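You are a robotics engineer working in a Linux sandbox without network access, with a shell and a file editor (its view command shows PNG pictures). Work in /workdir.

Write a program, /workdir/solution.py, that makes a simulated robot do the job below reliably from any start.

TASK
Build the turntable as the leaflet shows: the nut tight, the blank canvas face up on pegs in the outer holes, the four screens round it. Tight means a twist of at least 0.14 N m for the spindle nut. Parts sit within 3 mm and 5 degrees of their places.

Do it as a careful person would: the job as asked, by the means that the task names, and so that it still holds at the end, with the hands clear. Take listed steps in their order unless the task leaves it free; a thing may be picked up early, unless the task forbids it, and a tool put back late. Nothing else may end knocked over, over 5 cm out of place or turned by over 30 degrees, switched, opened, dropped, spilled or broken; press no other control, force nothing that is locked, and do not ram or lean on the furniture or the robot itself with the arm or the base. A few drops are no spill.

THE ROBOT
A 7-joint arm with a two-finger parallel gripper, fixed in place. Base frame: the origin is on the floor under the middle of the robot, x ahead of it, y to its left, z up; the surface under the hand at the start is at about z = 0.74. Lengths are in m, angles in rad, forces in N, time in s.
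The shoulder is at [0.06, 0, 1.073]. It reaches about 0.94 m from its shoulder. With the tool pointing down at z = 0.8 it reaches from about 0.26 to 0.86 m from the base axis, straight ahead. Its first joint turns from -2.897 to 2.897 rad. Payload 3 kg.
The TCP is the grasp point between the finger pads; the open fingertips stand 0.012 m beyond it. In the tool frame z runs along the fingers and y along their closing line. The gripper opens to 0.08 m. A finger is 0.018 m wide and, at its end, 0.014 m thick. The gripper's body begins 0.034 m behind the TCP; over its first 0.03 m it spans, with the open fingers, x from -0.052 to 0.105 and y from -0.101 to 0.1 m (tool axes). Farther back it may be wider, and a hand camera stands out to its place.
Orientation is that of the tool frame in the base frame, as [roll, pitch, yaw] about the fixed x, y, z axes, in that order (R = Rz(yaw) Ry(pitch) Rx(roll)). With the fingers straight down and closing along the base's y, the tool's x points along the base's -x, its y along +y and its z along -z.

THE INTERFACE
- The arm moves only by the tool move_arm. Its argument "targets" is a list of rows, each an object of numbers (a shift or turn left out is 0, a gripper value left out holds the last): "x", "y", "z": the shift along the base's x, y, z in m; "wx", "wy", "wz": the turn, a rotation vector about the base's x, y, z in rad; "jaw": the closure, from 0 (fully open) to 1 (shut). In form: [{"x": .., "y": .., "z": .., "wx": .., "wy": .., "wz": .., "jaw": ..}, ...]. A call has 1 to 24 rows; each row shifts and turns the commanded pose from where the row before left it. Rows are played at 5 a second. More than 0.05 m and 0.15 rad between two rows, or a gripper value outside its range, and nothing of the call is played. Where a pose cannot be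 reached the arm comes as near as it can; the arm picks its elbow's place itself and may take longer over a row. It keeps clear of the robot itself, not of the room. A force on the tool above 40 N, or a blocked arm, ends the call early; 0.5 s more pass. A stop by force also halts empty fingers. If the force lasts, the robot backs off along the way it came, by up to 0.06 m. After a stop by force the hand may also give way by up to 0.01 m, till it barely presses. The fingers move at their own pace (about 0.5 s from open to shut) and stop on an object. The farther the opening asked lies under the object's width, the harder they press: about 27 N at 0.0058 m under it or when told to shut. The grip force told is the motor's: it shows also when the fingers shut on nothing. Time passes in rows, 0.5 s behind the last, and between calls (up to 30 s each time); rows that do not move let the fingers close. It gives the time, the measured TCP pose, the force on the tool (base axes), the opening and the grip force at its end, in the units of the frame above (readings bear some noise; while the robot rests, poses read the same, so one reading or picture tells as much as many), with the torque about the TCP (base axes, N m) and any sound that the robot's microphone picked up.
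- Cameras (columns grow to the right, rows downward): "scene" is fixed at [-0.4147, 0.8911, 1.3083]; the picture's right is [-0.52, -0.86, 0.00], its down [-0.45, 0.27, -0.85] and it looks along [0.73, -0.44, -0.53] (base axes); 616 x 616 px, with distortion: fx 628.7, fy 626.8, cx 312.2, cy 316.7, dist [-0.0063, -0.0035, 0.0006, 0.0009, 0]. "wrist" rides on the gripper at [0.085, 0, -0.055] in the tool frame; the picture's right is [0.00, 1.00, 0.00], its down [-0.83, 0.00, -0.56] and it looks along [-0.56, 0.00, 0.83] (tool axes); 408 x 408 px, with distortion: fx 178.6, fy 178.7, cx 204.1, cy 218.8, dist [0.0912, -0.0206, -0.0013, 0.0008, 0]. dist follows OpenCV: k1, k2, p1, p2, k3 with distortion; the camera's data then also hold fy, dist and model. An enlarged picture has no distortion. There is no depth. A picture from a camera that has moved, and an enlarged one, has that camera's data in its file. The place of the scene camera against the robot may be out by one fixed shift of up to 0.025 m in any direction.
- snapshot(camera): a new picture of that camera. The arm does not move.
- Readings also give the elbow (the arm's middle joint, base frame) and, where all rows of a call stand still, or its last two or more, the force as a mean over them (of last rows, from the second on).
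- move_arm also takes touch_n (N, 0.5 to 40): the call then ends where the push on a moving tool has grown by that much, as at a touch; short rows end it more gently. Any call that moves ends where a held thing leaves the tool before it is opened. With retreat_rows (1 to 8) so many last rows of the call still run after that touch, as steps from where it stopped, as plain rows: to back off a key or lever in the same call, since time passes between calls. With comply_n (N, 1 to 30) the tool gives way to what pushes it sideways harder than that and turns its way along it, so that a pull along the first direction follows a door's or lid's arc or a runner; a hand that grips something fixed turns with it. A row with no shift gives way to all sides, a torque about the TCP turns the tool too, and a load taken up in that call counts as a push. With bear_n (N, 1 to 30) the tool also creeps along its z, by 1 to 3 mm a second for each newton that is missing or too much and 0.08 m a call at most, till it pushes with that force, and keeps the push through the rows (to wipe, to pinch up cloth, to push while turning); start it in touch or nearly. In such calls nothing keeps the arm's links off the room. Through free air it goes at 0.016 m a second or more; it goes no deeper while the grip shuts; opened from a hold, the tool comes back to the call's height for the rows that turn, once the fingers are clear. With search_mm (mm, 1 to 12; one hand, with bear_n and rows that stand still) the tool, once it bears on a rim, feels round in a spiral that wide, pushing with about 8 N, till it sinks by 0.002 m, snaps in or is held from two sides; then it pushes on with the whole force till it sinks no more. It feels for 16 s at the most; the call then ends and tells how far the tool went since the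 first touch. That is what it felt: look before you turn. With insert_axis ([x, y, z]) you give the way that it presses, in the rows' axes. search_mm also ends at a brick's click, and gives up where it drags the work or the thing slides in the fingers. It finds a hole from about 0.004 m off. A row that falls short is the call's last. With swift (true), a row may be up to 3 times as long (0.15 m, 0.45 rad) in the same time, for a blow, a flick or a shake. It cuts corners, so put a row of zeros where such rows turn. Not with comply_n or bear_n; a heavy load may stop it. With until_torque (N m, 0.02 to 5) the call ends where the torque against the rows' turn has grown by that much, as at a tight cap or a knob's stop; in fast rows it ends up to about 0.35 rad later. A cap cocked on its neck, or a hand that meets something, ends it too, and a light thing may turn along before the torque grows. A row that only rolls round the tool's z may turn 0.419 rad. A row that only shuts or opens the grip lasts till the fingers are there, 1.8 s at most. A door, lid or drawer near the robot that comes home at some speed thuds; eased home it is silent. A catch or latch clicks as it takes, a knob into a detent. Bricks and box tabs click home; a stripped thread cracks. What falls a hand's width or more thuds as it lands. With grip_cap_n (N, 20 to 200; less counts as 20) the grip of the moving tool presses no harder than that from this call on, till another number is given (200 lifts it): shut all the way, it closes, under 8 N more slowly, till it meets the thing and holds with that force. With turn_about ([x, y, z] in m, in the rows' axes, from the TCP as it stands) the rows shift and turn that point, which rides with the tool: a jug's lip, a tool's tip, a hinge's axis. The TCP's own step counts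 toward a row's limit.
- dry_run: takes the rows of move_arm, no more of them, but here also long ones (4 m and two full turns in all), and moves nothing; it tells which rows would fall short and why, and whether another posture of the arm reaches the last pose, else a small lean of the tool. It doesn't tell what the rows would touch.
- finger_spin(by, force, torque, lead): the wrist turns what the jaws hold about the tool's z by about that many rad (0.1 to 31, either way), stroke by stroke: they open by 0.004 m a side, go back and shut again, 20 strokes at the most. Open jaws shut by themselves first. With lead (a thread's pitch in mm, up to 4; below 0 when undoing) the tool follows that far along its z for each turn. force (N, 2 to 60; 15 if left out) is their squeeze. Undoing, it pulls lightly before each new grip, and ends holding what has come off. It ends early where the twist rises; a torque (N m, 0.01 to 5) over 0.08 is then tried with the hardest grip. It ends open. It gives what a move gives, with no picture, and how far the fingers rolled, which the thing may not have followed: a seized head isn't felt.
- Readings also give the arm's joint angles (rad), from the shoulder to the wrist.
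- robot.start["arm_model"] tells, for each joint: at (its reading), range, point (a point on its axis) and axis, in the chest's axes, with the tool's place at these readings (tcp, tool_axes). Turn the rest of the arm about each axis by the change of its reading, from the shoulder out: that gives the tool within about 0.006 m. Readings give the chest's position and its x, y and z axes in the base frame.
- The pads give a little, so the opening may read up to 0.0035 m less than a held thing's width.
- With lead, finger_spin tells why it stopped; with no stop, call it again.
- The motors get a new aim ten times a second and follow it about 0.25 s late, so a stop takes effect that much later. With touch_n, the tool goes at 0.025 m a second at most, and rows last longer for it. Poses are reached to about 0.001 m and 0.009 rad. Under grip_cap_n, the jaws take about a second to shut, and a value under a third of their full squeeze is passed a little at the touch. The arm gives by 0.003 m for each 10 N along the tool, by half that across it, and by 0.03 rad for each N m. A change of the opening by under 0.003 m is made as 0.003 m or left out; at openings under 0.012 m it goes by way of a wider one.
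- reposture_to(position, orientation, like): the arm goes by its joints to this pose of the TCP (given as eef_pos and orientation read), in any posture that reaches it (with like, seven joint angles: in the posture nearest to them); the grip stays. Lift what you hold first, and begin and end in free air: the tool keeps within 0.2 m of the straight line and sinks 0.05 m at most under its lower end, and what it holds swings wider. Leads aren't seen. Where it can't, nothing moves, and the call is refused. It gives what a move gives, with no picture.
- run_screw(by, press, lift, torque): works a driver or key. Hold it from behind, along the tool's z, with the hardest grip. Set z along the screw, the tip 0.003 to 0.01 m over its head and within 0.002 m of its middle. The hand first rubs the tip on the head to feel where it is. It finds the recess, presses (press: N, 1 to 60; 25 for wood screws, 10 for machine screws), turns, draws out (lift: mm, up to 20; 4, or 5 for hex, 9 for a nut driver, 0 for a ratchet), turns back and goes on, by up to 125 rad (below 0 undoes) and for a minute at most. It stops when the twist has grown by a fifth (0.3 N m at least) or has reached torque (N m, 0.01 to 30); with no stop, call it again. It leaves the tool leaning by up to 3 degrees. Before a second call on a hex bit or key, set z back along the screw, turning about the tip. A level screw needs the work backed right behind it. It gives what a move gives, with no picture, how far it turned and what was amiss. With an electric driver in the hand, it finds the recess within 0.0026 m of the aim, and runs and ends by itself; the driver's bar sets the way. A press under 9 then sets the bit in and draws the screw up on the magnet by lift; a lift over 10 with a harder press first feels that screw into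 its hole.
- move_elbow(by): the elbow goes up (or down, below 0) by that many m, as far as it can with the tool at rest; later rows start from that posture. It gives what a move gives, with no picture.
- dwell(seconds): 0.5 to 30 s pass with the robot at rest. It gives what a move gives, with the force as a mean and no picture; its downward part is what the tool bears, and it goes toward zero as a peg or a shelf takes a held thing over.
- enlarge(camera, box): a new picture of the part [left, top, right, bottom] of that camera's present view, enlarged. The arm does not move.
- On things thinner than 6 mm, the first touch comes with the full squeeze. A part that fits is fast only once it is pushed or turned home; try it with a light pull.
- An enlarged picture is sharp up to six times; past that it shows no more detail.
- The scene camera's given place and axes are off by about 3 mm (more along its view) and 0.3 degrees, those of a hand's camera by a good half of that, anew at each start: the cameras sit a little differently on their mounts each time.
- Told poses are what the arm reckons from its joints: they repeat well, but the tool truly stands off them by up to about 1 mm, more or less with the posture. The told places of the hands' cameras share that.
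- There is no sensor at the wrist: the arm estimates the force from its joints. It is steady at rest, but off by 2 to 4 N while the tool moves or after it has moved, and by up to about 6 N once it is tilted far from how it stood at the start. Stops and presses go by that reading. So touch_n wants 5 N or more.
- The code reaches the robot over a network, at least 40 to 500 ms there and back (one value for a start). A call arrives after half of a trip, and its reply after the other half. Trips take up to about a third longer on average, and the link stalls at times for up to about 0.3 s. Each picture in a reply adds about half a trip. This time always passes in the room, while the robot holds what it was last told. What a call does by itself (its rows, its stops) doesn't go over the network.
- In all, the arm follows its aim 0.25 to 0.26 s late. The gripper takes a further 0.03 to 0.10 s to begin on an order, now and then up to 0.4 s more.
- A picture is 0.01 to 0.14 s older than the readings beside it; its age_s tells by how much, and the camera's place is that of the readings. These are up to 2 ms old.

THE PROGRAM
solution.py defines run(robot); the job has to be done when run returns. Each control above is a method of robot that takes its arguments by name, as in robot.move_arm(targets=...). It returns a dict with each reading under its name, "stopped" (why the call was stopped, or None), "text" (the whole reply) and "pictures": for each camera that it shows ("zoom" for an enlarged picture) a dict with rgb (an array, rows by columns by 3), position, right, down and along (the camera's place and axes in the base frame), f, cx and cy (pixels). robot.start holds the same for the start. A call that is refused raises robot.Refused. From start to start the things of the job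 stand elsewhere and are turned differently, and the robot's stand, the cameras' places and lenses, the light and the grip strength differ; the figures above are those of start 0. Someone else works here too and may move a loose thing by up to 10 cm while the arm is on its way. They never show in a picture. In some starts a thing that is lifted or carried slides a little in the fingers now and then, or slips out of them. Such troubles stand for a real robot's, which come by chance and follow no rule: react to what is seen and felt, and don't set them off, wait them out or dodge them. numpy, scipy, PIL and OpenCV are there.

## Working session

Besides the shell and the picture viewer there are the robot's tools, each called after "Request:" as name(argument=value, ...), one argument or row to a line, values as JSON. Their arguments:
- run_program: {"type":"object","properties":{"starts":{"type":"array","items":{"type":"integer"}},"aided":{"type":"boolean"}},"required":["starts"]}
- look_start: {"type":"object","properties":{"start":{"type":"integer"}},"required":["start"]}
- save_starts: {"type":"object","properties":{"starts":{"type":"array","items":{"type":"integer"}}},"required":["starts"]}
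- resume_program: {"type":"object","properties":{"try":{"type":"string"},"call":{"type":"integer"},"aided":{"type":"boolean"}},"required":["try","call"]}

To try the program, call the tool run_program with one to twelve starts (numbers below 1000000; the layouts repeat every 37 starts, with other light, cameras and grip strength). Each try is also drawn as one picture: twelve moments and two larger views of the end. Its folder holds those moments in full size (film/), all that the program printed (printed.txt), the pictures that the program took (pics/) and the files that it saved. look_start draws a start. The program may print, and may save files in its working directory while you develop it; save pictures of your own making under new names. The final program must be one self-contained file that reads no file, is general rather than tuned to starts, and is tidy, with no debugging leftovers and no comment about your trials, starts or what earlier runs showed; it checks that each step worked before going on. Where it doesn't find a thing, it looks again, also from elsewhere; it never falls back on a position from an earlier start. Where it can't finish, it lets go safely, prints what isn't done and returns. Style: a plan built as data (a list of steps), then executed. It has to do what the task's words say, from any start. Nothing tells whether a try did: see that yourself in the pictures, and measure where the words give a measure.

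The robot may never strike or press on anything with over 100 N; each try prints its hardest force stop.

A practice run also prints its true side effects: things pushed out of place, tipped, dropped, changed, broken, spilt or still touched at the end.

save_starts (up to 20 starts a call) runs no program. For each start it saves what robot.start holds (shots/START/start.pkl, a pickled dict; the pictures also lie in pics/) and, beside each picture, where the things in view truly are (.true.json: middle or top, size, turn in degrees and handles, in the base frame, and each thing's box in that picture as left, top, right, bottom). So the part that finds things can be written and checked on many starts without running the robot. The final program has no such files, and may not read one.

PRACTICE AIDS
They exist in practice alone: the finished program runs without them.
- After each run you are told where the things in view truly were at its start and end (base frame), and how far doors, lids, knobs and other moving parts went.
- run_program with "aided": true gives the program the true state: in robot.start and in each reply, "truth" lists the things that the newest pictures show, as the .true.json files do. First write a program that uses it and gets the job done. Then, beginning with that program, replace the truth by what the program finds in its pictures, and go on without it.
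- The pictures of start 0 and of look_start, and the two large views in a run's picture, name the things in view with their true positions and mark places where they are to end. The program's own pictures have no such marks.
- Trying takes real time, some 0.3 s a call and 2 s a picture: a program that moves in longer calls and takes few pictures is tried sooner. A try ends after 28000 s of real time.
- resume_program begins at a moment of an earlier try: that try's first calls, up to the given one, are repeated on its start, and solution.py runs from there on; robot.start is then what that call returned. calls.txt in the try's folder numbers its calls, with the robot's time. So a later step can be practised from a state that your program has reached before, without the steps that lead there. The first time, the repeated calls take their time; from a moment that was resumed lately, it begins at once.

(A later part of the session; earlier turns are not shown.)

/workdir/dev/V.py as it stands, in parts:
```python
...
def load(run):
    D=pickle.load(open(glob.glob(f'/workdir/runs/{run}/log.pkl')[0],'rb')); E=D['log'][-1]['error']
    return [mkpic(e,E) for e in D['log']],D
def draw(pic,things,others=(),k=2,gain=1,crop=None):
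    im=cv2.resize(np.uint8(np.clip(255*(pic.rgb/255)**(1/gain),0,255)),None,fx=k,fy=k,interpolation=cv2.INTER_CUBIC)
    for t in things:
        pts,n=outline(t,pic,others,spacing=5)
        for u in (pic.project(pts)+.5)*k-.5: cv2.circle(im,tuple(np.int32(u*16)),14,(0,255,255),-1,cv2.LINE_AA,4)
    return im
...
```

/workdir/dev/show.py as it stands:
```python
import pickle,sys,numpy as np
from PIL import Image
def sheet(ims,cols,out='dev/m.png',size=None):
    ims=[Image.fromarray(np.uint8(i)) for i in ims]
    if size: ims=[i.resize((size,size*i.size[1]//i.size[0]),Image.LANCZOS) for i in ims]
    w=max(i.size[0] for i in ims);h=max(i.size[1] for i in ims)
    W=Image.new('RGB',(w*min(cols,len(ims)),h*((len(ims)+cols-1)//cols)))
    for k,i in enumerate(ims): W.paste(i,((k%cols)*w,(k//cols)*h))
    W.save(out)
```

```bash
cd /workdir; cut -c1-200 runs/026_start17/trace.txt | head -60; echo; cut -c1-260 runs/026_start8/trace.txt | sed -n 12,80p
```

```text
  26.1 c41 look_over_table canvas[0.142 0.561] leaflet[0.489 0.544] holder[0.615 0.247] rack[0.026 0.68 ] yellow arm[0.453 0.179] orange arm[ 0.676 -0.004] hub[0.673 0.338] slide ring[0.616 0.116] nut
  43.9 c48 measure_base base p31 sh 0.75 d [-0.2 -1.1 -0.4] [ 0.  -0.  -0.2] at [0.3207 0.3916 0.7401] | true-est [-0.7 -0.6  3.4] tilt 0
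  49.8 c51 check_neighbours yellow arm p32 sh 0.64 d [ 0.6  0.3 -0. ] [ 0.   0.  -0.1] at [0.4536 0.1793 0.7393] | true-est [-0.6 -2.3  0.7] tilt 0
  49.8 c51 check_neighbours orange arm p32 sh 0.64 d [-1.2  0.   0.1] [ 0.  -0.  -0.1] at [ 0.6752 -0.0042  0.7397] | true-est [-1.2  0.2  0.3] tilt 0
  49.8 c51 check_neighbours nut p32 sh 0.40 d [-0.3 -0.5  0. ] [-0.  0. -0.] at [0.5421 0.0224 0.7398] | true-est [-0.1 -0.4  1.1] tilt 0
  49.8 c51 check_neighbours peg 3 p32 sh 0.69 d [ 1.1  0.  -0. ] [ 0. -0.  0.] at [0.5745 0.1956 0.7628] | true-est [-0.5 -1.6 -0.4] tilt 0
  49.8 c51 check_neighbours peg 4 p32 sh 0.81 d [-0.2 -0.2 -0.1] [ 0. -0. -0.] at [0.4932 0.0942 0.7627] | true-est [-0.2 -1.2 -0.3] tilt 0
  49.8 c52 take slide ring p33 sh 0.74 d [-0.6 -1.7  0.8] [ 0. -0.  0.] at [0.6167 0.1143 0.7405] | true-est [-0.7 -0.3 -0.5] tilt 0
  52.2 c54 take slide ring p34 sh 0.67 d [-0.4  0.1  0.4] [-0. -0.  0.] at [0.6165 0.114  0.741 ] | true-est [-0.5  0.  -1. ] tilt 0
  61.0 c61 see_load slide ring p35 sh 0.68 d [-0.3 -0.1  0.5] [ 0.2  0.3 -0.1] at [0.6172 0.1142 0.7706] | true-est [-0.2 -0.2 -0.6] tilt 0
  61.0 c61 take slide ring lean 0 cost 0.3 w 0.04 F 35.0
  68.7 c66 see_load slide ring p36 sh 0.70 d [ 0.1  0.1 -0.1] [0.1 0.2 0. ] at [0.3211 0.3913 0.8526] | true-est [-0.1 -0.4 -0.6] tilt 0
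  68.7 c67 aim spindle p37 sh 0.59 d [-0.4 -0.3  0.1] [ 0. -0. -0.] at [0.3207 0.3911 0.7406] 
  71.8 c69 see_load slide ring p38 sh 0.63 d [-0.4  0.1  0.4] [ 0.1 -0.4 -0.1] at [0.3213 0.3917 0.8226] | true-est [-0.3 -0.7  0.4] tilt 1
  71.8 c70 aim spindle p39 sh 0.56 d [-0.1  0.   0.2] [ 0. -0.  0.] at [0.3206 0.391  0.7407] 
  81.3 c75 lower left 0.2
  85.6 c79 sits slide ring p40 sh 0.82 d [-0.  -0.5  0.5] [ 0.2 -0.3 -0. ] at [0.3206 0.3905 0.755 ] | true-est [ 0.4  0.5 -1. ] tilt 0
  92.9 c84 check_neighbours peg 1 p41 sh 0.63 d [-0.3 -0.8  0. ] [ 0. -0. -0.] at [0.5948 0.2658 0.7718] | true-est [ 0.2 -0.8 -0.4] tilt 0
  92.9 c85 take hub p42 sh 0.56 d [-0.8 -0.5  0.7] [0.  0.  0.4] at [0.6734 0.3365 0.7406] | true-est [-0.4 -0.5 -0.6] tilt 0
  95.3 c87 take hub p43 sh 0.58 d [-0.1 -0.1  0.2] [ 0.  0. -0.] at [0.6734 0.3364 0.7408] | true-est [-0.4 -0.4 -0.8] tilt 0
 108.0 c97 see_load hub p44 sh 0.64 d [ 0.3 -0.1  0.4] [-0.1 -0.1 -0.1] at [0.6734 0.3358 0.7703] | true-est [-0.4 -0.8 -0.3] tilt 0
 108.0 c97 take hub lean 0 cost 0.3 w 0.057 F 35.0
 116.2 c102 see_load hub p45 sh 0.63 d [ 0. -0.  0.] [-0. -0. -0.] at [0.3213 0.3908 0.8524] | true-est [-0.2  0.2 -0.4] tilt 0
 116.2 c103 aim spindle p46 sh 0.64 d [0. 0. 0.] [0. 0. 0.] at [0.3206 0.391  0.7405] 
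 119.9 c105 see_load hub p47 sh 0.63 d [ 0.  0. -0.] [-0.  0. -0.] at [0.32   0.3909 0.8226] | true-est [ 0.   0.1 -0.6] tilt 0
 119.9 c106 aim spindle p48 sh 0.67 d [ 0. -0.  0.] [-0.  0. -0.] at [0.3206 0.391  0.7405] 
 129.2 c110 lower left 0.1
 133.7 c114 sits hub p49 sh 0.63 d [-0.4  0.2  0.5] [0.1 0.  0.1] at [0.3202 0.3912 0.767 ] | true-est [-0.2 -0.2 -1. ] tilt 0
 145.7 c121 check_neighbours nut p50 sh 0.50 d [-1.3 -0.5  0. ] [-0.  0.  0.] at [0.5408 0.0219 0.7398] | true-est [1.2 0.1 1.1] tilt 0
 145.7 c121 check_neighbours collar p50 sh 0.57 d [-1.5 -1.   0. ] [ 0. -0.  0.] at [0.387  0.2147 0.7399] | true-est [ 1.  -0.7 -0.4] tilt 0
 145.7 c121 check_neighbours peg 1 p50 sh 0.82 d [-0.2 -0.2  0. ] [ 0.  0. -0.] at [0.5946 0.2655 0.7719] | true-est [ 0.4 -0.5 -0.5] tilt 0
 145.7 c121 check_neighbours peg 2 p50 sh 0.89 d [-0.7 -0.6 -0.1] [-0. -0. -0.] at [0.496  0.3122 0.7629] | true-est [ 1.  -1.2 -0.5] tilt 0
 145.7 c121 check_neighbours peg 3 p50 sh 0.84 d [-1.3 -1.4 -0.1] [ 0.  0. -0.] at [0.5732 0.1943 0.7628] | true-est [ 0.8 -0.3 -0.4] tilt 0
 145.7 c121 check_neighbours peg 4 p50 sh 0.76 d [-1.2 -1.  -0. ] [-0.  0.  0.] at [0.492  0.0932 0.7627] | true-est [ 1.  -0.2 -0.3] tilt 0
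 145.7 c122 take yellow arm p51 sh 0.70 d [1.8 0.6 0.7] [ 0. -0. -0.] at [0.4526 0.1777 0.7401] | true-est [ 0.4 -0.7 -0.1] tilt 0
 148.1 c124 take yellow arm p52 sh 0.68 d [-0.   0.2  0.1] [ 0. -0. -0.] at [0.4528 0.1775 0.7402] | true-est [ 0.2 -0.5 -0.2] tilt 0
 160.4 c134 see_load yellow arm p53 sh 0.63 d [ 0.1  0.  -0.4] [-0.  -0.1 -0.3] at [0.4517 0.1776 0.7702] | true-est [ 0.3 -0.6 -0.2] tilt 0
 160.4 c134 take yellow arm lean 0 cost 1.2 w 0.0235 F 35.3
 166.8 c138 see_load yellow arm p54 sh 0.70 d [-0.   0.1 -0.1] [ 0.1  0.1 -0.1] at [0.3202 0.3904 0.8518] | true-est [ 0.8 -0.4 -0.8] tilt 0
 166.8 c139 aim hub p55 sh 0.00 d [-4.2 -0.   0. ] [ 0.  0. -0.] at [0.3176 0.388  0.7665] | true-est [ 2.4  3.  -0.5] tilt 0
 177.5 c144     move_arm {'stopped': 'stopped in row 10: the force on the tool changed by as much '} tcp [0.4846 0.206  0.754 ] F [0.9, -0.6, 0.3] w 0.0235
 177.5 c144 lower left 0.3
 206.7 c181 look_over_table leaflet[0.489 0.544] holder[0.615 0.247] rack[0.026 0.68 ] stand[0.142 0.561] canvas[0.142 0.561] yellow arm[0.453 0.177] orange arm[ 0.675 -0.004] nut[0.541 0.022] collar[
 224.1 c186 check_neighbours nut p80 sh 0.53 d [ 0.1 -0.1  0. ] [-0.  0.  0.] at [0.5409 0.0218 0.7399] | true-est [1.1 0.2 1. ] tilt 0
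 224.1 c186 check_neighbours collar p80 sh 0.58 d [-0.  -0.2  0. ] [ 0. -0. -0.] at [0.387  0.2145 0.7399] | true-est [ 1.  -0.5 -0.4] tilt 0
 224.1 c186 check_neighbours peg 1 p80 sh 0.79 d [-0.1 -0.1  0. ] [ 0.  0. -0.] at [0.5945 0.2654 0.7719] | true-est [ 0.5 -0.4 -0.5] tilt 0
 224.1 c186 check_neighbours peg 2 p80 sh 0.87 d [-0.1 -0.2 -0.1] [-0. -0.  0.] at [0.4959 0.312  0.7628] | true-est [ 1.1 -1.  -0.4] tilt 0
 224.1 c186 check_neighbours peg 3 p80 sh 0.86 d [-0.  -0.2 -0.1] [ 0.  0. -0.] at [0.5731 0.1941 0.7627] | true-est [ 0.9 -0.1 -0.3] tilt 0
 224.1 c186 check_neighbours peg 4 p80 sh 0.80 d [-0.  -0.2 -0.1] [-0.  0.  0.] at [0.492  0.093  0.7626] | true-est [ 1.  -0.  -0.2] tilt 0
 224.1 c187 take yellow arm p81 sh 0.71 d [-0.6 -0.2  0.1] [-0.   0.   0.2] at [0.4531 0.178  0.7402] | true-est [ 0.9 -0.  -0.2] tilt 0
 226.6 c189 take yellow arm p82 sh 0.69 d [0.1 0.1 0. ] [ 0.  0. -0.] at [0.4531 0.1779 0.7403] | true-est [ 0.9  0.1 -0.3] tilt 0
 233.2 c194 see_load yellow arm p83 sh 0.64 d [0.2 0.  0. ] [ 0.  -0.2 -0.2] at [0.4529 0.1779 0.7707] | true-est [ 0.1  0.  -0.7] tilt 0
 233.2 c194 take yellow arm lean 0 cost 1.4 w 0.0234 F 35.2
 239.6 c198 see_load yellow arm p84 sh 0.69 d [ 0.   0.1 -0.1] [ 0.1  0.2 -0.1] at [0.3198 0.3909 0.8528] | true-est [ 0.3  0.1 -0.8] tilt 0
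 239.6 c199 aim hub p85 sh 0.00 d [-4.2 -0.   0. ] [ 0.  0. -0.] at [0.3176 0.388  0.7665] | true-est [ 2.4  3.  -0.5] tilt 0
 254.2 c206     move_arm {'stopped': 'stopped in row 10: the force on the tool changed by as much '} tcp [0.4845 0.2065 0.7545] F [-1.3, -0.2, 3.8] w 0.0234
 254.2 c206 lower left 0.2
 283.6 c243 look_over_table leaflet[0.489 0.544] holder[0.615 0.247] rack[0.026 0.68 ] stand[0.142 0.561] canvas[0.142 0.561] yellow arm[0.453 0.178] orange arm[ 0.675 -0.004] nut[0.541 0.022] collar[
 300.6 c248 check_neighbours nut p110 sh 0.54 d [-0.1 -0.1 -0. ] [0. 0. 0.] at [0.5408 0.0217 0.7398] | true-est [1.2 0.3 1.1] tilt 0
 300.6 c248 check_neighbours collar p110 sh 0.58 d [ 0.3 -0.1  0. ] [ 0. -0. -0.] at [0.3873 0.2143 0.7399] | true-est [ 0.7 -0.3 -0.4] tilt 0

  63.0 c72 see_load slide ring p38 sh 0.68 d [ 0.  0. -0.] [ 0. -0. -0.] at [0.335  0.4192 0.8214] | true-est [ 1.  -0.2 -0.4] tilt 1
  63.0 c73 aim spindle p39 sh 0.50 d [-0.  -0.   0.2] [-0.  0. -0.] at [0.335  0.4198 0.7394] 
  69.2 c76 lower left 0.4
  72.9 c80 sits slide ring p40 sh 0.77 d [-1.1 -0.9  1.4] [ 0.1 -0.2  0. ] at [0.3338 0.4189 0.7546] | true-est [ 2.2  1.1 -0.6] tilt 0
  79.4 c85 check_neighbours yellow arm p41 sh 0.65 d [ 0.8  0.2 -0.5] [ 0.   0.  -0.1] at [0.596  0.1534 0.7396] | true-est [ 2.  -0.4  0.4] tilt 0
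  79.4 c86 take hub p42 sh 0.61 d [-0.1  0.8 -0.2] [-0.  0. -0.] at [0.406  0.1803 0.74  ] | true-est [ 2.  -0.3 -0. ] tilt 0
  81.3 c88 take hub p43 sh 0.61 d [ 0.  -0.   0.1] [-0.  0. -0.] at [0.406  0.1802 0.7401] | true-est [ 2.  -0.2 -0.1] tilt 0
  91.6 c97 see_load hub p44 sh 0.68 d [-0.6 -0.   0.2] [ 0.   0.3 -0.1] at [0.4063 0.1804 0.7697] | true-est [ 0.6 -0.4  0.3] tilt 0
  91.6 c97 take hub lean 0 cost 0.9 w 0.0571 F 39.8
  98.0 c101 see_load hub p45 sh 0.44 d [ 0.  -0.1  1. ] [-0.3  0.2 -0.7] at [0.3343 0.4201 0.85  ] | true-est [1.7 0.9 0. ] tilt 0
  98.0 c102 aim spindle p46 sh 0.64 d [-0.1 -0.2  0.1] [-0.  0.  0.] at [0.3351 0.4196 0.7394] 
 102.2 c105 see_load hub p47 sh 0.62 d [0.1 0.1 0. ] [ 0.2 -0.2 -5.7] at [0.3346 0.4198 0.821 ] | true-est [ 1.4  0.3 -0. ] tilt 1
 102.2 c106 aim spindle p48 sh 0.68 d [-0.   0.   0.2] [0. 0. 0.] at [0.335  0.4196 0.7394] 
 110.8 c110     move_arm {'stopped': 'stopped in row 14: the force on the tool changed by as much '} tcp [0.3357 0.4196 0.7863] F [-0.9, -0.1, -1.2] w 0.0564
 110.8 c110 lower left 0.8
 114.6 c114 sits hub p49 sh 0.62 d [-0.1 -0.1  1.2] [-0.1  0.2  0.1] at [0.3349 0.4194 0.7664] | true-est [ 2.   0.5 -0.4] tilt 0
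 121.0 c119 check_neighbours nut p50 sh 0.46 d [-0.1 -0.2 -0. ] [-0.  0.  0.] at [0.6571 0.0599 0.7402] | true-est [1.9 0.1 0.7] tilt 0
 121.0 c119 check_neighbours peg 1 p50 sh 0.72 d [ 0.8 -0.1 -0.1] [0. 0. 0.] at [0.6954 0.2846 0.7629] | true-est [ 1.6  0.4 -0.5] tilt 0
 121.0 c119 check_neighbours peg 3 p50 sh 0.82 d [ 0.2 -0.7 -0.2] [ 0.  0. -0.] at [0.5706 0.0014 0.763 ] | true-est [ 1.4 -0.4 -0.6] tilt 0
 121.0 c120 take yellow arm p51 sh 0.70 d [-0.4 -1.1 -0.1] [ 0.   0.  -0.2] at [0.5967 0.1525 0.7395] | true-est [1.3 0.5 0.5] tilt 0
 122.8 c122 take yellow arm p52 sh 0.67 d [0.1 0.  0.4] [0. 0. 0.] at [0.5968 0.1526 0.7399] | true-est [1.2 0.4 0.1] tilt 0
 130.8 c129 see_load yellow arm p53 sh 0.59 d [-1.3  0.1 -0.2] [0.7 0.3 0.1] at [0.5964 0.1529 0.7693] | true-est [1.6 0.  0.7] tilt 1
 130.8 c129 take yellow arm lean 0 cost 0.2 w 0.0236 F 41.5
 136.5 c133 see_load yellow arm p54 sh 0.69 d [ 0.1  0.  -0.1] [0.2 0.1 0. ] at [0.334  0.4188 0.8517] | true-est [1.  0.2 0.3] tilt 0
 136.5 c134 aim hub p55 sh 0.00 d [-4.2  0.1  0. ] [ 0. -0.  0.] at [0.332  0.4166 0.7652] | true-est [5.  3.4 0.8] tilt 0
 147.6 c140     move_arm {'stopped': 'stopped in row 10: the force on the tool passed its limit at'} tcp [0.5735 0.1168 0.7539] F [-0.8, 1.6, -1.9] w 0.0236
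 147.6 c140 lower left 0.3
 165.1 c175 look_over_table leaflet[0.53 0.62] holder[0.648 0.28 ] rack[0.06  0.712] stand[0.177 0.594] canvas[0.177 0.594] yellow arm[0.597 0.153] orange arm[0.808 0.242] nut[0.657 0.06 ] collar[0.532 0.362] peg 1[0.695 0.285] peg 2[0.623 0.393] peg 3[0.571 0
 176.1 c179 check_neighbours nut p80 sh 0.50 d [ 0.5  0.4 -0. ] [-0.  0.  0.] at [0.6576 0.0602 0.7402] | true-est [ 1.4 -0.2  0.7] tilt 0
 176.1 c179 check_neighbours peg 1 p80 sh 0.76 d [-0.5 -0.8 -0.1] [ 0. -0.  0.] at [0.6949 0.2838 0.7628] | true-est [ 2.1  1.2 -0.4] tilt 0
 176.1 c179 check_neighbours peg 3 p80 sh 0.80 d [ 0.5  0.2 -0.1] [ 0.  0. -0.] at [0.5711 0.0016 0.7629] | true-est [ 0.9 -0.6 -0.5] tilt 0
 176.1 c180 take yellow arm p81 sh 0.70 d [-0.1  0.3 -0.2] [ 0.  0. -0.] at [0.5964 0.1527 0.7397] | true-est [ 1.6 -0.7  0.3] tilt 0
 177.8 c182 take yellow arm p82 sh 0.69 d [ 0.1 -0.1 -0. ] [ 0.  0. -0.] at [0.5965 0.1527 0.7397] | true-est [ 1.5 -0.7  0.3] tilt 0
 184.6 c188 see_load yellow arm p83 sh 0.60 d [-0.7 -0.  -0.5] [-0.1  0.  -0.1] at [0.5963 0.1529 0.7695] | true-est [0.7 0.1 0.5] tilt 0
 184.6 c188 take yellow arm lean 0 cost 0.4 w 0.0237 F 40.1
 190.3 c192 see_load yellow arm p84 sh 0.70 d [-0.1  0.   0.2] [-0.1  2.1  0.1] at [0.3344 0.4196 0.8493] | true-est [1.4 0.2 0.7] tilt 2
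 190.3 c193 aim hub p85 sh 0.00 d [-4.2  0.1  0. ] [ 0. -0.  0.] at [0.332  0.4166 0.7652] | true-est [5.  3.4 0.8] tilt 0
 200.5 c198 lower left -2.5
 217.6 c233 look_over_table leaflet[0.53 0.62] holder[0.648 0.28 ] rack[0.06  0.712] stand[0.177 0.594] canvas[0.177 0.594] yellow arm[0.597 0.153] orange arm[0.808 0.242] nut[0.658 0.06 ] collar[0.532 0.362] peg 1[0.571 0.002] peg 2[0.623 0.393] peg 3[0.695 0
 230.2 c237 check_neighbours nut p110 sh 0.49 d [ 0.2 -0.6 -0. ] [-0.  0.  0.] at [0.6578 0.0597 0.7402] | true-est [1.2 0.3 0.7] tilt 0
 230.2 c237 check_neighbours peg 1 p110 sh 0.81 d [ 0.  -0.6 -0.1] [0. 0. 0.] at [0.5711 0.001  0.7627] | true-est [ 0.9 -0.  -0.3] tilt 0
 230.2 c237 check_neighbours peg 3 p110 sh 0.74 d [ 1.5  1.4 -0.1] [-0. -0.  0.] at [0.6964 0.2851 0.7628] | true-est [ 0.6 -0.1 -0.4] tilt 0
 230.2 c238 take yellow arm p111 sh 0.60 d [-2.5  0.9 -1. ] [0.  0.  0.1] at [0.5944 0.1511 0.7417] | true-est [ 2.6  0.9 -1.7] tilt 0
 232.8 c240 take yellow arm p112 sh 0.65 d [ 1.2 -0.  -1.4] [0. 0. 0.] at [0.5951 0.1521 0.7403] | true-est [ 1.9 -0.1 -0.3] tilt 0
 242.6 c248     move_arm {'stopped': 'stopped in row 5: the held thing left the tool; the commande'} tcp [0.5718 0.1172 0.7838] F [-0.6, 0.5, -1.2] w 0.0017
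 242.6 c248 !! take the yellow arm has left the fingers
 262.9 c282 look_over_table leaflet[0.53 0.62] holder[0.648 0.28 ] rack[0.06  0.712] stand[0.177 0.594] canvas[0.177 0.594] yellow arm[0.59 0.15] orange arm[0.808 0.242] nut[0.658 0.06 ] collar[0.532 0.362] peg 1[0.696 0.285] peg 2[0.571 0.001] peg 3[0.623 0.3
 276.3 c286 check_neighbours nut p137 sh 0.54 d [-0.8  0.4 -0. ] [0. 0. 0.] at [0.657  0.0601 0.7402] | true-est [ 2.  -0.1  0.7] tilt 0
 276.3 c286 check_neighbours peg 1 p137 sh 0.82 d [-1.8 -1.  -0.1] [-0. -0.  0.] at [0.6946 0.2841 0.7627] | true-est [ 2.4  0.9 -0.3] tilt 0
 276.3 c286 check_neighbours peg 2 p137 sh 0.86 d [-0.4  0.3 -0.2] [0. 0. 0.] at [0.5707 0.0013 0.7625] | true-est [ 1.3 -0.3 -0.1] tilt 0
 276.3 c287 take yellow arm p138 sh 0.68 d [ 0.2 -0.5 -0.8] [ 0.   0.  -0.1] at [0.5907 0.15   0.7398] | true-est [1.3 0.  0.2] tilt 0
 278.1 c289 take yellow arm p139 sh 0.67 d [ 0.3 -0.  -0.3] [0. 0. 0.] at [0.5909 0.1501 0.7395] | true-est [ 1.1 -0.1  0.5] tilt 0
 288.8 c299 see_load yellow arm p140 sh 0.66 d [-1.2  0.   0.5] [ 0.1 -0.1  0.1] at [0.5914 0.1507 0.7691] | true-est [ 0.5 -0.7  0.9] tilt 0
 288.8 c299 take yellow arm lean 0 cost 0.5 w 0.0236 F 41.3
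 292.7 c301     reposture_to {'stopped': 'the held thing left the tool; the commanded pose is now the '} tcp [0.4474 0.2978 0.8599] F [-0.5, 1.9, -1.7] w 0.0
 292.7 c301 !! travel the arm was the held thing left the tool; the commanded pose is now the measured one
 292.7 c301 cpu 48.723962539
```

```bash
cd /workdir; cat dev/fits.py; grep "sits\|!!\|left\|cpu\|stopped" runs/026_start16/trace.txt | grep -v "changed by as much" | cut -c1-180;  grep "sits\|!!\|cpu" runs/026_start36/trace.txt | cut -c1-180
```

```text
# usage: fits.py run pic... : draws the fits that used these pictures last
exec(open('dev/V.py').read())
D=pickle.load(open(glob.glob(f'runs/{sys.argv[1]}*/log.pkl')[0],'rb')); ims=[]
SH=lambda n:{'spindle':SPINDLE,'stand':STAND,'screen':SCREEN,'rack':BARE_RACK}.get(n.rstrip(' 1234')) or kind_of(n).shape
for n in map(int,sys.argv[2:]):
    p=mkpic(D['log'][n]); F=[f for f in D['fits'] if f['pics'][-1]==n] or [f for f in D['fits'] if n in f['pics']]
    im=draw(p,[Thing(f['name'],Shape(*f['solids']) if f.get('solids') else SH(f['name']),f['pose']) for f in F],[Thing(a,SH(a),b) for f in F[:1] for a,b in f['others']] if len(F)==1 else [],gain=1.2)
    cv2.putText(im,f"{n} "+' '.join(f"{f['name']} {f['share']:.2f}" for f in F[:2]),(8,28),0,.9,(255,255,0),2); ims.append(im)
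sheet(ims,min(4,len(ims)) if len(ims)!=6 else 3,size=450 if len(ims)>3 and len(ims)!=6 else 560)
  60.8 c72 lower left -0.3
  64.5 c76 sits slide ring p40 sh 0.84 d [-0.1 -0.   0.7] [ 0.2 -0.4 -0. ] at [0.4009 0.3723 0.7552] | true-est [ 0.2 -0.3 -1.2] tilt 0
  99.0 c107 lower left 0.0
 102.7 c111 sits hub p49 sh 0.61 d [ 0.1 -0.1  0.3] [-0.  -0.  -0.1] at [0.4011 0.372  0.7668] | true-est [-0.1  0.  -0.8] tilt 0
 140.6 c145 lower left 0.1
 144.2 c149 sits yellow arm p58 sh 0.70 d [0.3 0.1 0.5] [0.1 0.1 0. ] at [0.4012 0.3722 0.781 ] | true-est [-0.2 -0.2 -1. ] tilt 0
 171.1 c173 lower left 0.1
 174.8 c177 sits orange arm p67 sh 0.68 d [-0.2 -0.5 -0.1] [0.3 0.  1.4] at [0.4013 0.3722 0.7804] | true-est [-0.3 -0.1 -0.4] tilt 0
 209.1 c205 lower left -0.4
 212.7 c209 sits collar p76 sh 0.51 d [-0.4 -0.2  0.5] [-0.6  0.4  0. ] at [0.4004 0.3721 0.795 ] | true-est [ 0.5 -0.1 -1.5] tilt 0
 238.9 c236 lower left 1.2
 394.0 c239     finger_spin {'stopped': 'the twist at the wrist rose to the torque asked for', 'fingers rolled': 3.648, 'strokes': 4} tcp [0.4008 0.3724 0.8208] F [1.1, 0.7, -0.2] 
 395.1 c241 sits nut p85 sh 0.41 d [ 0.2 -0.6  1.3] [ 0.2  0.2 -0. ] at [0.4011 0.3718 0.8058] | true-est [-0.2  0.3 -0.9] tilt 0
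 445.0 c274 lower left -1.5
 448.6 c278 sits peg 1 p93 sh 0.58 d [-0.1  0.3 -0.3] [-0.1  0.  -0. ] at [0.3434 0.3169 0.8042] | true-est [-0.4 -0.9 -0.8] tilt 0
 476.0 c302 lower left -1.4
 479.6 c306 sits peg 2 p102 sh 0.58 d [ 0.6 -0.2 -0.7] [-0.2  0.4  0. ] at [0.4601 0.4273 0.8038] | true-est [-0.1 -1.3 -0.4] tilt 0
 517.8 c338 lower left -1.1
 521.4 c342 sits peg 3 p111 sh 0.60 d [-0.1  0.6 -0.1] [ 0.2  0.1 -0. ] at [0.4572 0.3156 0.8044] | true-est [-0.2 -0.6 -1. ] tilt 0
 566.0 c373 lower left -1.3
 569.7 c377 sits peg 4 p119 sh 0.67 d [ 0.9  0.2 -0.1] [ 0.3  0.1 -0. ] at [0.3455 0.4294 0.8044] | true-est [ 0.5 -0.4 -1. ] tilt 0
 600.6 c399 lower left 0.9
 612.5 c406 sits canvas p126 sh 0.83 d [ 3.2  0.3 -0.8] [ 0.  -0.2  0.9] at [0.404  0.3723 0.8137] | true-est [ 0.1 -0.3 -0.2] tilt 0
 662.7 c441 sits canvas p127 sh 0.94 d [ 0.3  0.4 -0.9] [ 0.2 -0.1  0.2] at [0.4011 0.3725 0.8136] | true-est [-0.  -0.4 -0.1] tilt 0
 693.0 c474 lower left -1.1
 698.2 c479 sits screen 1 p142 sh 0.63 d [1.  1.7 0.5] [ 1.  -0.4  0.2] at [0.4931 0.4582 0.755 ] | true-est [-0.8 -1.2 -0.5] tilt 0
 729.8 c506 lower left -0.5
 735.2 c511 sits screen 2 p152 sh 0.67 d [ 0.   1.  -0.2] [0.3 0.2 0.1] at [0.3172 0.4649 0.7543] | true-est [ 0.6 -0.6  0.2] tilt 0
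 768.9 c541 lower left 1.0
 774.1 c546 sits screen 3 p162 sh 0.62 d [ 1.2  0.2 -0.4] [-0.2 -0.2 -0.1] at [0.4862 0.2814 0.7541] | true-est [-0.1 -0.6  0.4] tilt 0
 808.5 c576 lower left 0.5
 813.9 c581 sits screen 4 p172 sh 0.65 d [-0.6 -0.2 -0.1] [-0.2  0.2  0.1] at [0.3089 0.2889 0.7544] | true-est [-0.1 -0.   0.1] tilt 0
 817.5 c585 sits canvas p173 sh 0.96 d [ 0.6 -0.4 -0.9] [ 0.2 -0.   0.2] at [0.4012 0.3725 0.8136] | true-est [-0.2 -0.4 -0.1] tilt 0
 817.5 c586 sits screen 1 p174 sh 0.61 d [ 0.6  3.4 -0.7] [ 0.9 -0.8  0.1] at [0.4928 0.4607 0.7538] | true-est [-0.1 -3.9  0.7] tilt 0
 817.5 c587 sits screen 2 p175 sh 0.50 d [1.5 0.1 0.8] [0.1 0.2 0.5] at [0.3183 0.4647 0.7553] | true-est [-0.4 -0.6 -0.8] tilt 0
 817.5 c588 sits screen 3 p176 sh 0.00 d [ 0.  -2.5  0. ] [-0. -0.  0.] at [0.485  0.2793 0.7545] | true-est [ 1.   1.7 -0. ] tilt 0
 817.5 c589 sits screen 4 p177 sh 0.71 d [-2.7 -0.1 -0.7] [-0.3  0.9 -0.3] at [0.3068 0.2889 0.7538] | true-est [ 1.3 -0.2  0.7] tilt 0
 845.8 c630 sits canvas p202 sh 0.92 d [ 0.9 -0.7 -0.9] [ 0.1 -0.2  0.2] at [0.4015 0.3722 0.8136] | true-est [-0.5 -0.2 -0.1] tilt 0
 845.8 c631 sits screen 1 p203 sh 0.61 d [-0.4 -0.7  0.7] [-0.2 -0.  -0.5] at [0.4918 0.4566 0.7552] | true-est [ 0.2 -0.8 -0.7] tilt 0
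 845.8 c632 sits screen 2 p204 sh 0.73 d [ 1.   2.5 -0.5] [ 0.8  0.2 -0.2] at [0.3178 0.467  0.754 ] | true-est [ 0.  -2.3  0.5] tilt 0
 845.8 c633 sits screen 3 p205 sh 0.64 d [2.4 0.2 0.3] [-0.4 -0.2 -0.3] at [0.4874 0.282  0.7548] | true-est [-1.2 -1.4 -0.3] tilt 0
 845.8 c634 sits screen 4 p206 sh 0.00 d [-0.  -2.5  0. ] [-0. -0. -0.] at [0.3095 0.2866 0.7545] | true-est [-0.5  2.4 -0. ] tilt 0
 873.2 c674 sits canvas p231 sh 0.92 d [ 0.6 -0.7 -0.9] [ 0.  -0.2  0.2] at [0.4012 0.3721 0.8136] | true-est [-0.2 -0.1 -0.1] tilt 0
 873.2 c675 sits screen 1 p232 sh 0.61 d [-0.4 -1.2  0.7] [-0.2 -0.1 -0.3] at [0.4918 0.4561 0.7552] | true-est [ 0.3 -0.3 -0.7] tilt 0
 873.2 c676 sits screen 2 p233 sh 0.76 d [ 0.8  2.  -0.3] [ 0.8  0.3 -0.2] at [0.3176 0.4666 0.7542] | true-est [ 0.2 -1.9  0.3] tilt 0
 873.2 c677 sits screen 3 p234 sh 0.62 d [2.3 0.  0.2] [-0.4 -0.2 -0.3] at [0.4873 0.2818 0.7547] | true-est [-1.1 -1.2 -0.2] tilt 0
 873.2 c678 sits screen 4 p235 sh 0.00 d [-0.  -2.5  0. ] [-0. -0. -0.] at [0.3095 0.2866 0.7545] | true-est [-0.5  2.4 -0. ] tilt 0
 903.7 c718 sits canvas p260 sh 0.91 d [ 0.5 -0.7 -1.1] [ 0.  -0.2  0.2] at [0.4011 0.3721 0.8134] | true-est [-0.1 -0.1  0.1] tilt 0
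 903.7 c719 sits screen 1 p261 sh 0.58 d [-0.6 -1.1  0.7] [-0.1 -0.1 -0.3] at [0.4916 0.4562 0.7552] | true-est [ 0.4 -0.4 -0.7] tilt 0
 903.7 c720 sits screen 2 p262 sh 0.72 d [0.2 1.3 0.1] [ 0.9  0.3 -0.3] at [0.317  0.4659 0.7546] | true-est [ 0.8 -1.  -0.1] tilt 0
 903.7 c721 sits screen 3 p263 sh 0.62 d [2.3 0.  0.2] [-0.5 -0.2 -0.3] at [0.4873 0.2819 0.7547] | true-est [-1.1 -1.3 -0.2] tilt 0
 903.7 c722 sits screen 4 p264 sh 0.00 d [-0.  -2.5  0. ] [-0. -0. -0.] at [0.3095 0.2866 0.7545] | true-est [-0.5  2.4 -0. ] tilt 0
 906.1 c723 cpu 104.692820763
  87.2 c82 sits slide ring p40 sh 0.78 d [-0.3 -0.8  0.8] [ 0.1 -0.3  0. ] at [0.3364 0.3959 0.7552] | true-est [ 0.6  0.1 -1.2] tilt 0
 129.9 c114 sits hub p49 sh 0.63 d [-0.   0.2  0.2] [-0.  -0.2  0. ] at [0.3368 0.3971 0.7667] | true-est [ 0.2 -0.1 -0.7] tilt 0
 168.7 c146 sits yellow arm p58 sh 0.71 d [ 0.2 -0.7  0. ] [-0.   0.1  1.1] at [0.3373 0.3967 0.7805] | true-est [-0.3  0.3 -0.5] tilt 0
 208.5 c177 sits orange arm p67 sh 0.66 d [-0.7 -0.1  0.1] [ 0.2  0.1 -0.9] at [0.3364 0.3967 0.7805] | true-est [ 0.6 -0.6 -0.5] tilt 0
 254.7 c210 sits collar p76 sh 0.48 d [ 0.2 -0.6  0.1] [-0.9  0.3  0. ] at [0.3368 0.3961 0.7946] | true-est [ 0.2 -0.1 -1.1] tilt 0
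 452.2 c244 sits nut p85 sh 0.44 d [ 0.  -0.7  1.2] [-0.   0.3  0. ] at [0.3367 0.3961 0.8057] | true-est [ 0.3  0.9 -0.8] tilt 0
 495.9 c275 sits peg 1 p94 sh 0.60 d [ 0.2  0.6 -0.8] [-0.3  0.5  0. ] at [0.395  0.4523 0.8036] | true-est [ 0.  -0.3 -0.2] tilt 0
 536.5 c305 sits peg 2 p103 sh 0.59 d [-0.6  0.6 -0.2] [ 0.2  0.  -0. ] at [0.3909 0.339  0.8042] | true-est [ 0.1 -1.  -0.8] tilt 0
 587.2 c337 sits peg 3 p112 sh 0.63 d [ 0.  -0.1 -0.5] [0.  0.1 0. ] at [0.2816 0.455  0.804 ] | true-est [-0.6  0.  -0.6] tilt 0
 633.9 c366 sits peg 4 p120 sh 0.61 d [ 0.1  0.2 -0.7] [-0.1  0.  -0. ] at [0.2788 0.3418 0.8038] | true-est [ 0.2  0.2 -0.4] tilt 0
 684.9 c398 sits canvas p127 sh 0.81 d [ 2.8  0.2 -1.1] [-0.3 -0.4  0.8] at [0.3395 0.3974 0.8133] | true-est [-0.5 -0.5  0.2] tilt 0
 746.6 c438 sits canvas p128 sh 0.91 d [-0.4 -0.4 -1.2] [ 0.2 -0.   0. ] at [0.3364 0.3969 0.8133] | true-est [ 0.6 -0.8  0.2] tilt 0
 792.9 c478 sits screen 1 p143 sh 0.64 d [-0.8  1.  -0.2] [ 1.1  0.8 -0. ] at [0.2523 0.4903 0.7542] | true-est [ 1.  -0.4  0.3] tilt 1
 836.6 c512 sits screen 2 p153 sh 0.67 d [-0.6  2.  -0.2] [ 0.1 -0.1  0.1] at [0.4283 0.4822 0.7543] | true-est [ 0.8 -2.1  0.2] tilt 0
 887.1 c551 sits screen 3 p163 sh 0.66 d [ 1.3  0.4 -0.2] [-0.3 -0.3 -0.1] at [0.4212 0.3049 0.7543] | true-est [0.  0.8 0.2] tilt 0
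 936.1 c588 sits screen 4 p173 sh 0.66 d [-0.6  0.1  0. ] [-0.1  0.3 -0.1] at [0.2436 0.3148 0.7545] | true-est [0.1 0.1 0. ] tilt 0
 940.4 c592 sits canvas p174 sh 0.93 d [-0.2 -1.2 -1. ] [ 0.2  0.  -0. ] at [0.3363 0.3969 0.8135] | true-est [ 0.7 -0.9 -0. ] tilt 0
 940.4 c593 sits screen 1 p175 sh 0.50 d [ 0.8 -1.6  0.1] [-0.2  0.1  0.2] at [0.2543 0.4885 0.7546] | true-est [-0.4  0.3 -0.1] tilt 1
 940.4 c594 sits screen 2 p176 sh 0.63 d [-0.2  0.5  0. ] [0.3 0.1 0.3] at [0.4286 0.4813 0.7545] | true-est [ 0.3 -0.9  0. ] tilt 0
 940.4 c595 sits screen 3 p177 sh 0.00 d [ 0.  -2.5  0. ] [-0. -0.  0.] at [0.4196 0.3029 0.7545] | true-est [1.4 3.1 0. ] tilt 0
 940.4 c596 sits screen 4 p178 sh 0.69 d [-2.  -0.6  0.1] [-0.6  1.  -0.2] at [0.2421 0.314  0.7546] | true-est [ 0.9  0.4 -0.1] tilt 0
 977.9 c637 sits canvas p203 sh 0.89 d [ 0.6 -1.5 -1.1] [-0.  -0.1 -0. ] at [0.3371 0.3967 0.8134] | true-est [-0.1 -0.7  0.1] tilt 0
 977.9 c638 sits screen 1 p204 sh 0.72 d [-0.3 -0.8  0.2] [ 1.   0.6 -0.3] at [0.2532 0.4892 0.7546] | true-est [ 0.2  0.7 -0.1] tilt 1
 977.9 c639 sits screen 2 p205 sh 0.48 d [-0.2 -0.3  0.3] [-0.2 -0.2 -0.3] at [0.4287 0.4805 0.7548] | true-est [ 0.5 -0.7 -0.3] tilt 0
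 977.9 c640 sits screen 3 p206 sh 0.63 d [ 2.  -0.   0.3] [-0.2 -0.4 -0. ] at [0.4216 0.3054 0.7548] | true-est [-0.2  0.4 -0.3] tilt 0
 977.9 c641 sits screen 4 p207 sh 0.56 d [-2.7  2.3  0. ] [-0.  -0.  -0.2] at [0.2415 0.317  0.7545] | true-est [ 2.5 -2.   0. ] tilt 0
1014.1 c681 sits canvas p232 sh 0.89 d [ 0.4 -1.6 -1.1] [-0.  -0.1 -0. ] at [0.337  0.3966 0.8134] | true-est [ 0.1 -0.6  0.1] tilt 0
1014.1 c682 sits screen 1 p233 sh 0.65 d [-0.3 -0.7  0.1] [ 1.   0.6 -0.2] at [0.2532 0.4894 0.7546] | true-est [ 0.3  0.6 -0.1] tilt 1
1014.1 c683 sits screen 2 p234 sh 0.51 d [-0.6 -0.5  0.3] [-0.2 -0.1 -0.3] at [0.4283 0.4803 0.7547] | true-est [ 0.8 -0.5 -0.2] tilt 0
1014.1 c684 sits screen 3 p235 sh 0.63 d [ 3.2 -1.   0.1] [-0.7 -1.1  0.2] at [0.4228 0.3044 0.7546] | true-est [-0.7  1.  -0.1] tilt 0
1014.1 c685 sits screen 4 p236 sh 0.00 d [-2.5 -2.5  0. ] [-0.   0.  -1.1] at [0.2417 0.3122 0.7545] | true-est [2.3 2.8 0. ] tilt 0
1052.8 c725 sits canvas p261 sh 0.90 d [ 0.5 -1.7 -1.1] [-0.  -0.1 -0. ] at [0.3371 0.3964 0.8134] | true-est [-0.1 -0.4  0.1] tilt 0
1052.8 c726 sits screen 1 p262 sh 0.68 d [-0.1 -0.9  0.1] [ 1.   0.6 -0.2] at [0.2534 0.4892 0.7546] | true-est [ 0.   0.7 -0.1] tilt 1
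1052.8 c727 sits screen 2 p263 sh 0.48 d [-0.3 -0.6  0.3] [-0.3 -0.2 -0.4] at [0.4285 0.4801 0.7547] | true-est [ 0.6 -0.4 -0.2] tilt 0
1052.8 c728 sits screen 3 p264 sh 0.62 d [ 4.3 -0.9 -0.4] [-0.7 -1.   0.1] at [0.4239 0.3045 0.7541] | true-est [-2.   0.9  0.4] tilt 0
1052.8 c729 sits screen 4 p265 sh 0.00 d [-2.5 -2.5  0. ] [-0.   0.  -1.1] at [0.2417 0.3122 0.7545] | true-est [2.3 2.8 0. ] tilt 0
1056.5 c730 cpu 106.22744679899999
```

```bash
cd /workdir; cat > /tmp/t.py <<'E'
exec(open('dev/V.py').read())
ims=[]
for run,ns in (('026_start17',(54,55)),('026_start8',(54,55)),('026_start16',(55,57)),('026_start36',(55,57))):
    P,D=load(run)
    for n in ns: ims.append(draw(P[n],[]))
sheet(ims,4,size=400)
E
python /tmp/t.py; grep "aim " runs/026_start16/trace.txt runs/026_start36/trace.txt | cut -c16-150 | grep -v "spindle\|base"
```

```text
6/trace.txt: 131.1 c137 aim hub p55 sh 0.43 d [-0.9  0.7 -0. ] [ 0.  -0.  -0.3] at [0.3999 0.372  0.7665] | true-est [ 1.1 -0.  -0.5] t
6/trace.txt: 134.1 c141 aim hub p57 sh 0.36 d [ 0.7 -0.6  0. ] [-0.   0.   1.4] at [0.4008 0.3721 0.7665] | true-est [ 0.2 -0.1 -0.5] t
6/trace.txt: 163.3 c167 aim yellow arm p64 sh 0.81 d [ 0.7  0.1 -0.1] [ 0.  -0.   0.1] at [0.4012 0.3727 0.7804] | true-est [-0.2 -0.7 
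6/trace.txt: 166.4 c171 aim yellow arm p66 sh 0.78 d [ 0.  -0.  -0.1] [ 0. -0.  0.] at [0.4013 0.3727 0.7804] | true-est [-0.3 -0.7 -0.
6/trace.txt: 435.2 c265 aim yellow arm p90 sh 0.67 d [-0.6 -0.6  0.2] [0.  0.  0.1] at [0.4011 0.3721 0.7807] | true-est [-0.1 -0.1 -0.
6/trace.txt: 437.4 c268 aim yellow arm p92 sh 0.64 d [-0.  -0.   0.3] [ 0.  0. -0.] at [0.4011 0.3721 0.7808] | true-est [-0.1 -0.1 -0.
6/trace.txt: 470.0 c297 aim yellow arm p99 sh 0.68 d [ 0.5 -0.5  0.1] [ 0.  -0.  -0.1] at [0.4018 0.3721 0.7806] | true-est [ 0.2 -0.1 
6/trace.txt: 472.2 c300 aim yellow arm p101 sh 0.68 d [-0.1  0.   0.3] [ 0. -0.  0.] at [0.4017 0.372  0.7808] | true-est [ 0.3 -0.  -0
6/trace.txt: 509.9 c331 aim orange arm p108 sh 0.56 d [0.1 0.8 0.1] [-0.   0.   0.8] at [0.4013 0.3716 0.7806] | true-est [-0.3  0.4 -0
6/trace.txt: 513.1 c335 aim orange arm p110 sh 0.52 d [0.4 0.1 0.1] [-0.   0.   0.1] at [0.401  0.3718 0.7806] | true-est [ 0.   0.2 -0
6/trace.txt: 556.1 c364 aim orange arm p116 sh 0.53 d [ 0.5 -0.5  0. ] [0.  0.  0.2] at [0.401  0.3725 0.7805] | true-est [-0.  -0.5 -0
6/trace.txt: 558.4 c367 aim orange arm p118 sh 0.54 d [-0.1 -0.   0. ] [-0.  0.  0.] at [0.4011 0.3725 0.7805] | true-est [-0.1 -0.5 -0
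6/trace.txt: 595.2 c394 aim yellow arm p123 sh 0.64 d [-0.2 -0.1 -0. ] [-0.  -0.  -1.7] at [0.4008 0.3722 0.7805] | true-est [ 0.2 -1.2
6/trace.txt: 597.1 c397 aim yellow arm p125 sh 0.64 d [-0.1 -0.1 -0.1] [-0. -0.  0.] at [0.4007 0.3721 0.7804] | true-est [ 0.3 -1.1 -0
6/trace.txt: 150.9 c132 aim hub p55 sh 0.51 d [ 0.   0.6 -0. ] [ 0.  -0.  -0.5] at [0.3364 0.3974 0.7664] | true-est [ 0.6 -0.4 -0.4] t
6/trace.txt: 153.6 c135 aim hub p57 sh 0.30 d [ 0.4 -0.5  0.1] [-0.  -0.   1.5] at [0.3371 0.3973 0.7666] | true-est [-0.1 -0.3 -0.6] t
6/trace.txt: 195.0 c167 aim yellow arm p64 sh 0.76 d [ 0.1 -0.2 -0. ] [ 0.  -0.   1.2] at [0.3373 0.3972 0.7804] | true-est [-0.3 -0.2 
6/trace.txt: 197.8 c170 aim yellow arm p66 sh 0.74 d [-0. -0.  0.] [ 0. -0.  0.] at [0.3373 0.3972 0.7805] | true-est [-0.3 -0.2 -0.5] 
6/trace.txt: 479.8 c262 aim yellow arm p91 sh 0.63 d [-0.6 -0.3  0.1] [-0.  -0.  -0.5] at [0.3369 0.3964 0.7805] | true-est [ 0.1 -0.4 
6/trace.txt: 482.7 c265 aim yellow arm p93 sh 0.62 d [0.  0.1 0.1] [ 0. -0. -0.] at [0.3368 0.3966 0.7806] | true-est [ 0.2 -0.6 -0.6] 
6/trace.txt: 520.5 c292 aim orange arm p100 sh 0.57 d [ 0.1 -0.6  0.1] [ 0.   0.  -0.3] at [0.3369 0.3966 0.7806] | true-est [ 0.1  0.4
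6/trace.txt: 523.3 c295 aim orange arm p102 sh 0.58 d [ 0.2 -0.2 -0.1] [-0.  -0.  -0.2] at [0.3369 0.3969 0.7804] | true-est [ 0.1  0.1
6/trace.txt: 574.6 c327 aim orange arm p109 sh 0.63 d [ 0.3  0.2 -0.1] [-0.   0.   0.5] at [0.3365 0.397  0.7804] | true-est [ 0.5  0. 
6/trace.txt: 578.5 c331 aim orange arm p111 sh 0.59 d [-0.  -0.1 -0.3] [-0.   0.  -0.1] at [0.3366 0.397  0.7802] | true-est [ 0.4 -0. 
6/trace.txt: 620.1 c355 aim yellow arm p117 sh 0.65 d [-0.7 -0.4  0.1] [ 0.   0.  -0.1] at [0.3367 0.3966 0.7806] | true-est [ 0.3  0.4
6/trace.txt: 623.0 c358 aim yellow arm p119 sh 0.62 d [0.  0.1 0.1] [0.  0.  0.1] at [0.3367 0.3967 0.7806] | true-est [ 0.3  0.3 -0.6]
6/trace.txt: 661.0 c382 aim yellow arm p124 sh 0.66 d [ 0.4  0.4 -0.2] [-0.  -0.  -0.2] at [0.3367 0.3972 0.7802] | true-est [ 0.3 -0.2
6/trace.txt: 663.5 c385 aim yellow arm p126 sh 0.65 d [ 0.  -0.  -0.4] [-0. -0.  0.] at [0.3367 0.3972 0.7801] | true-est [ 0.3 -0.2 -0
```

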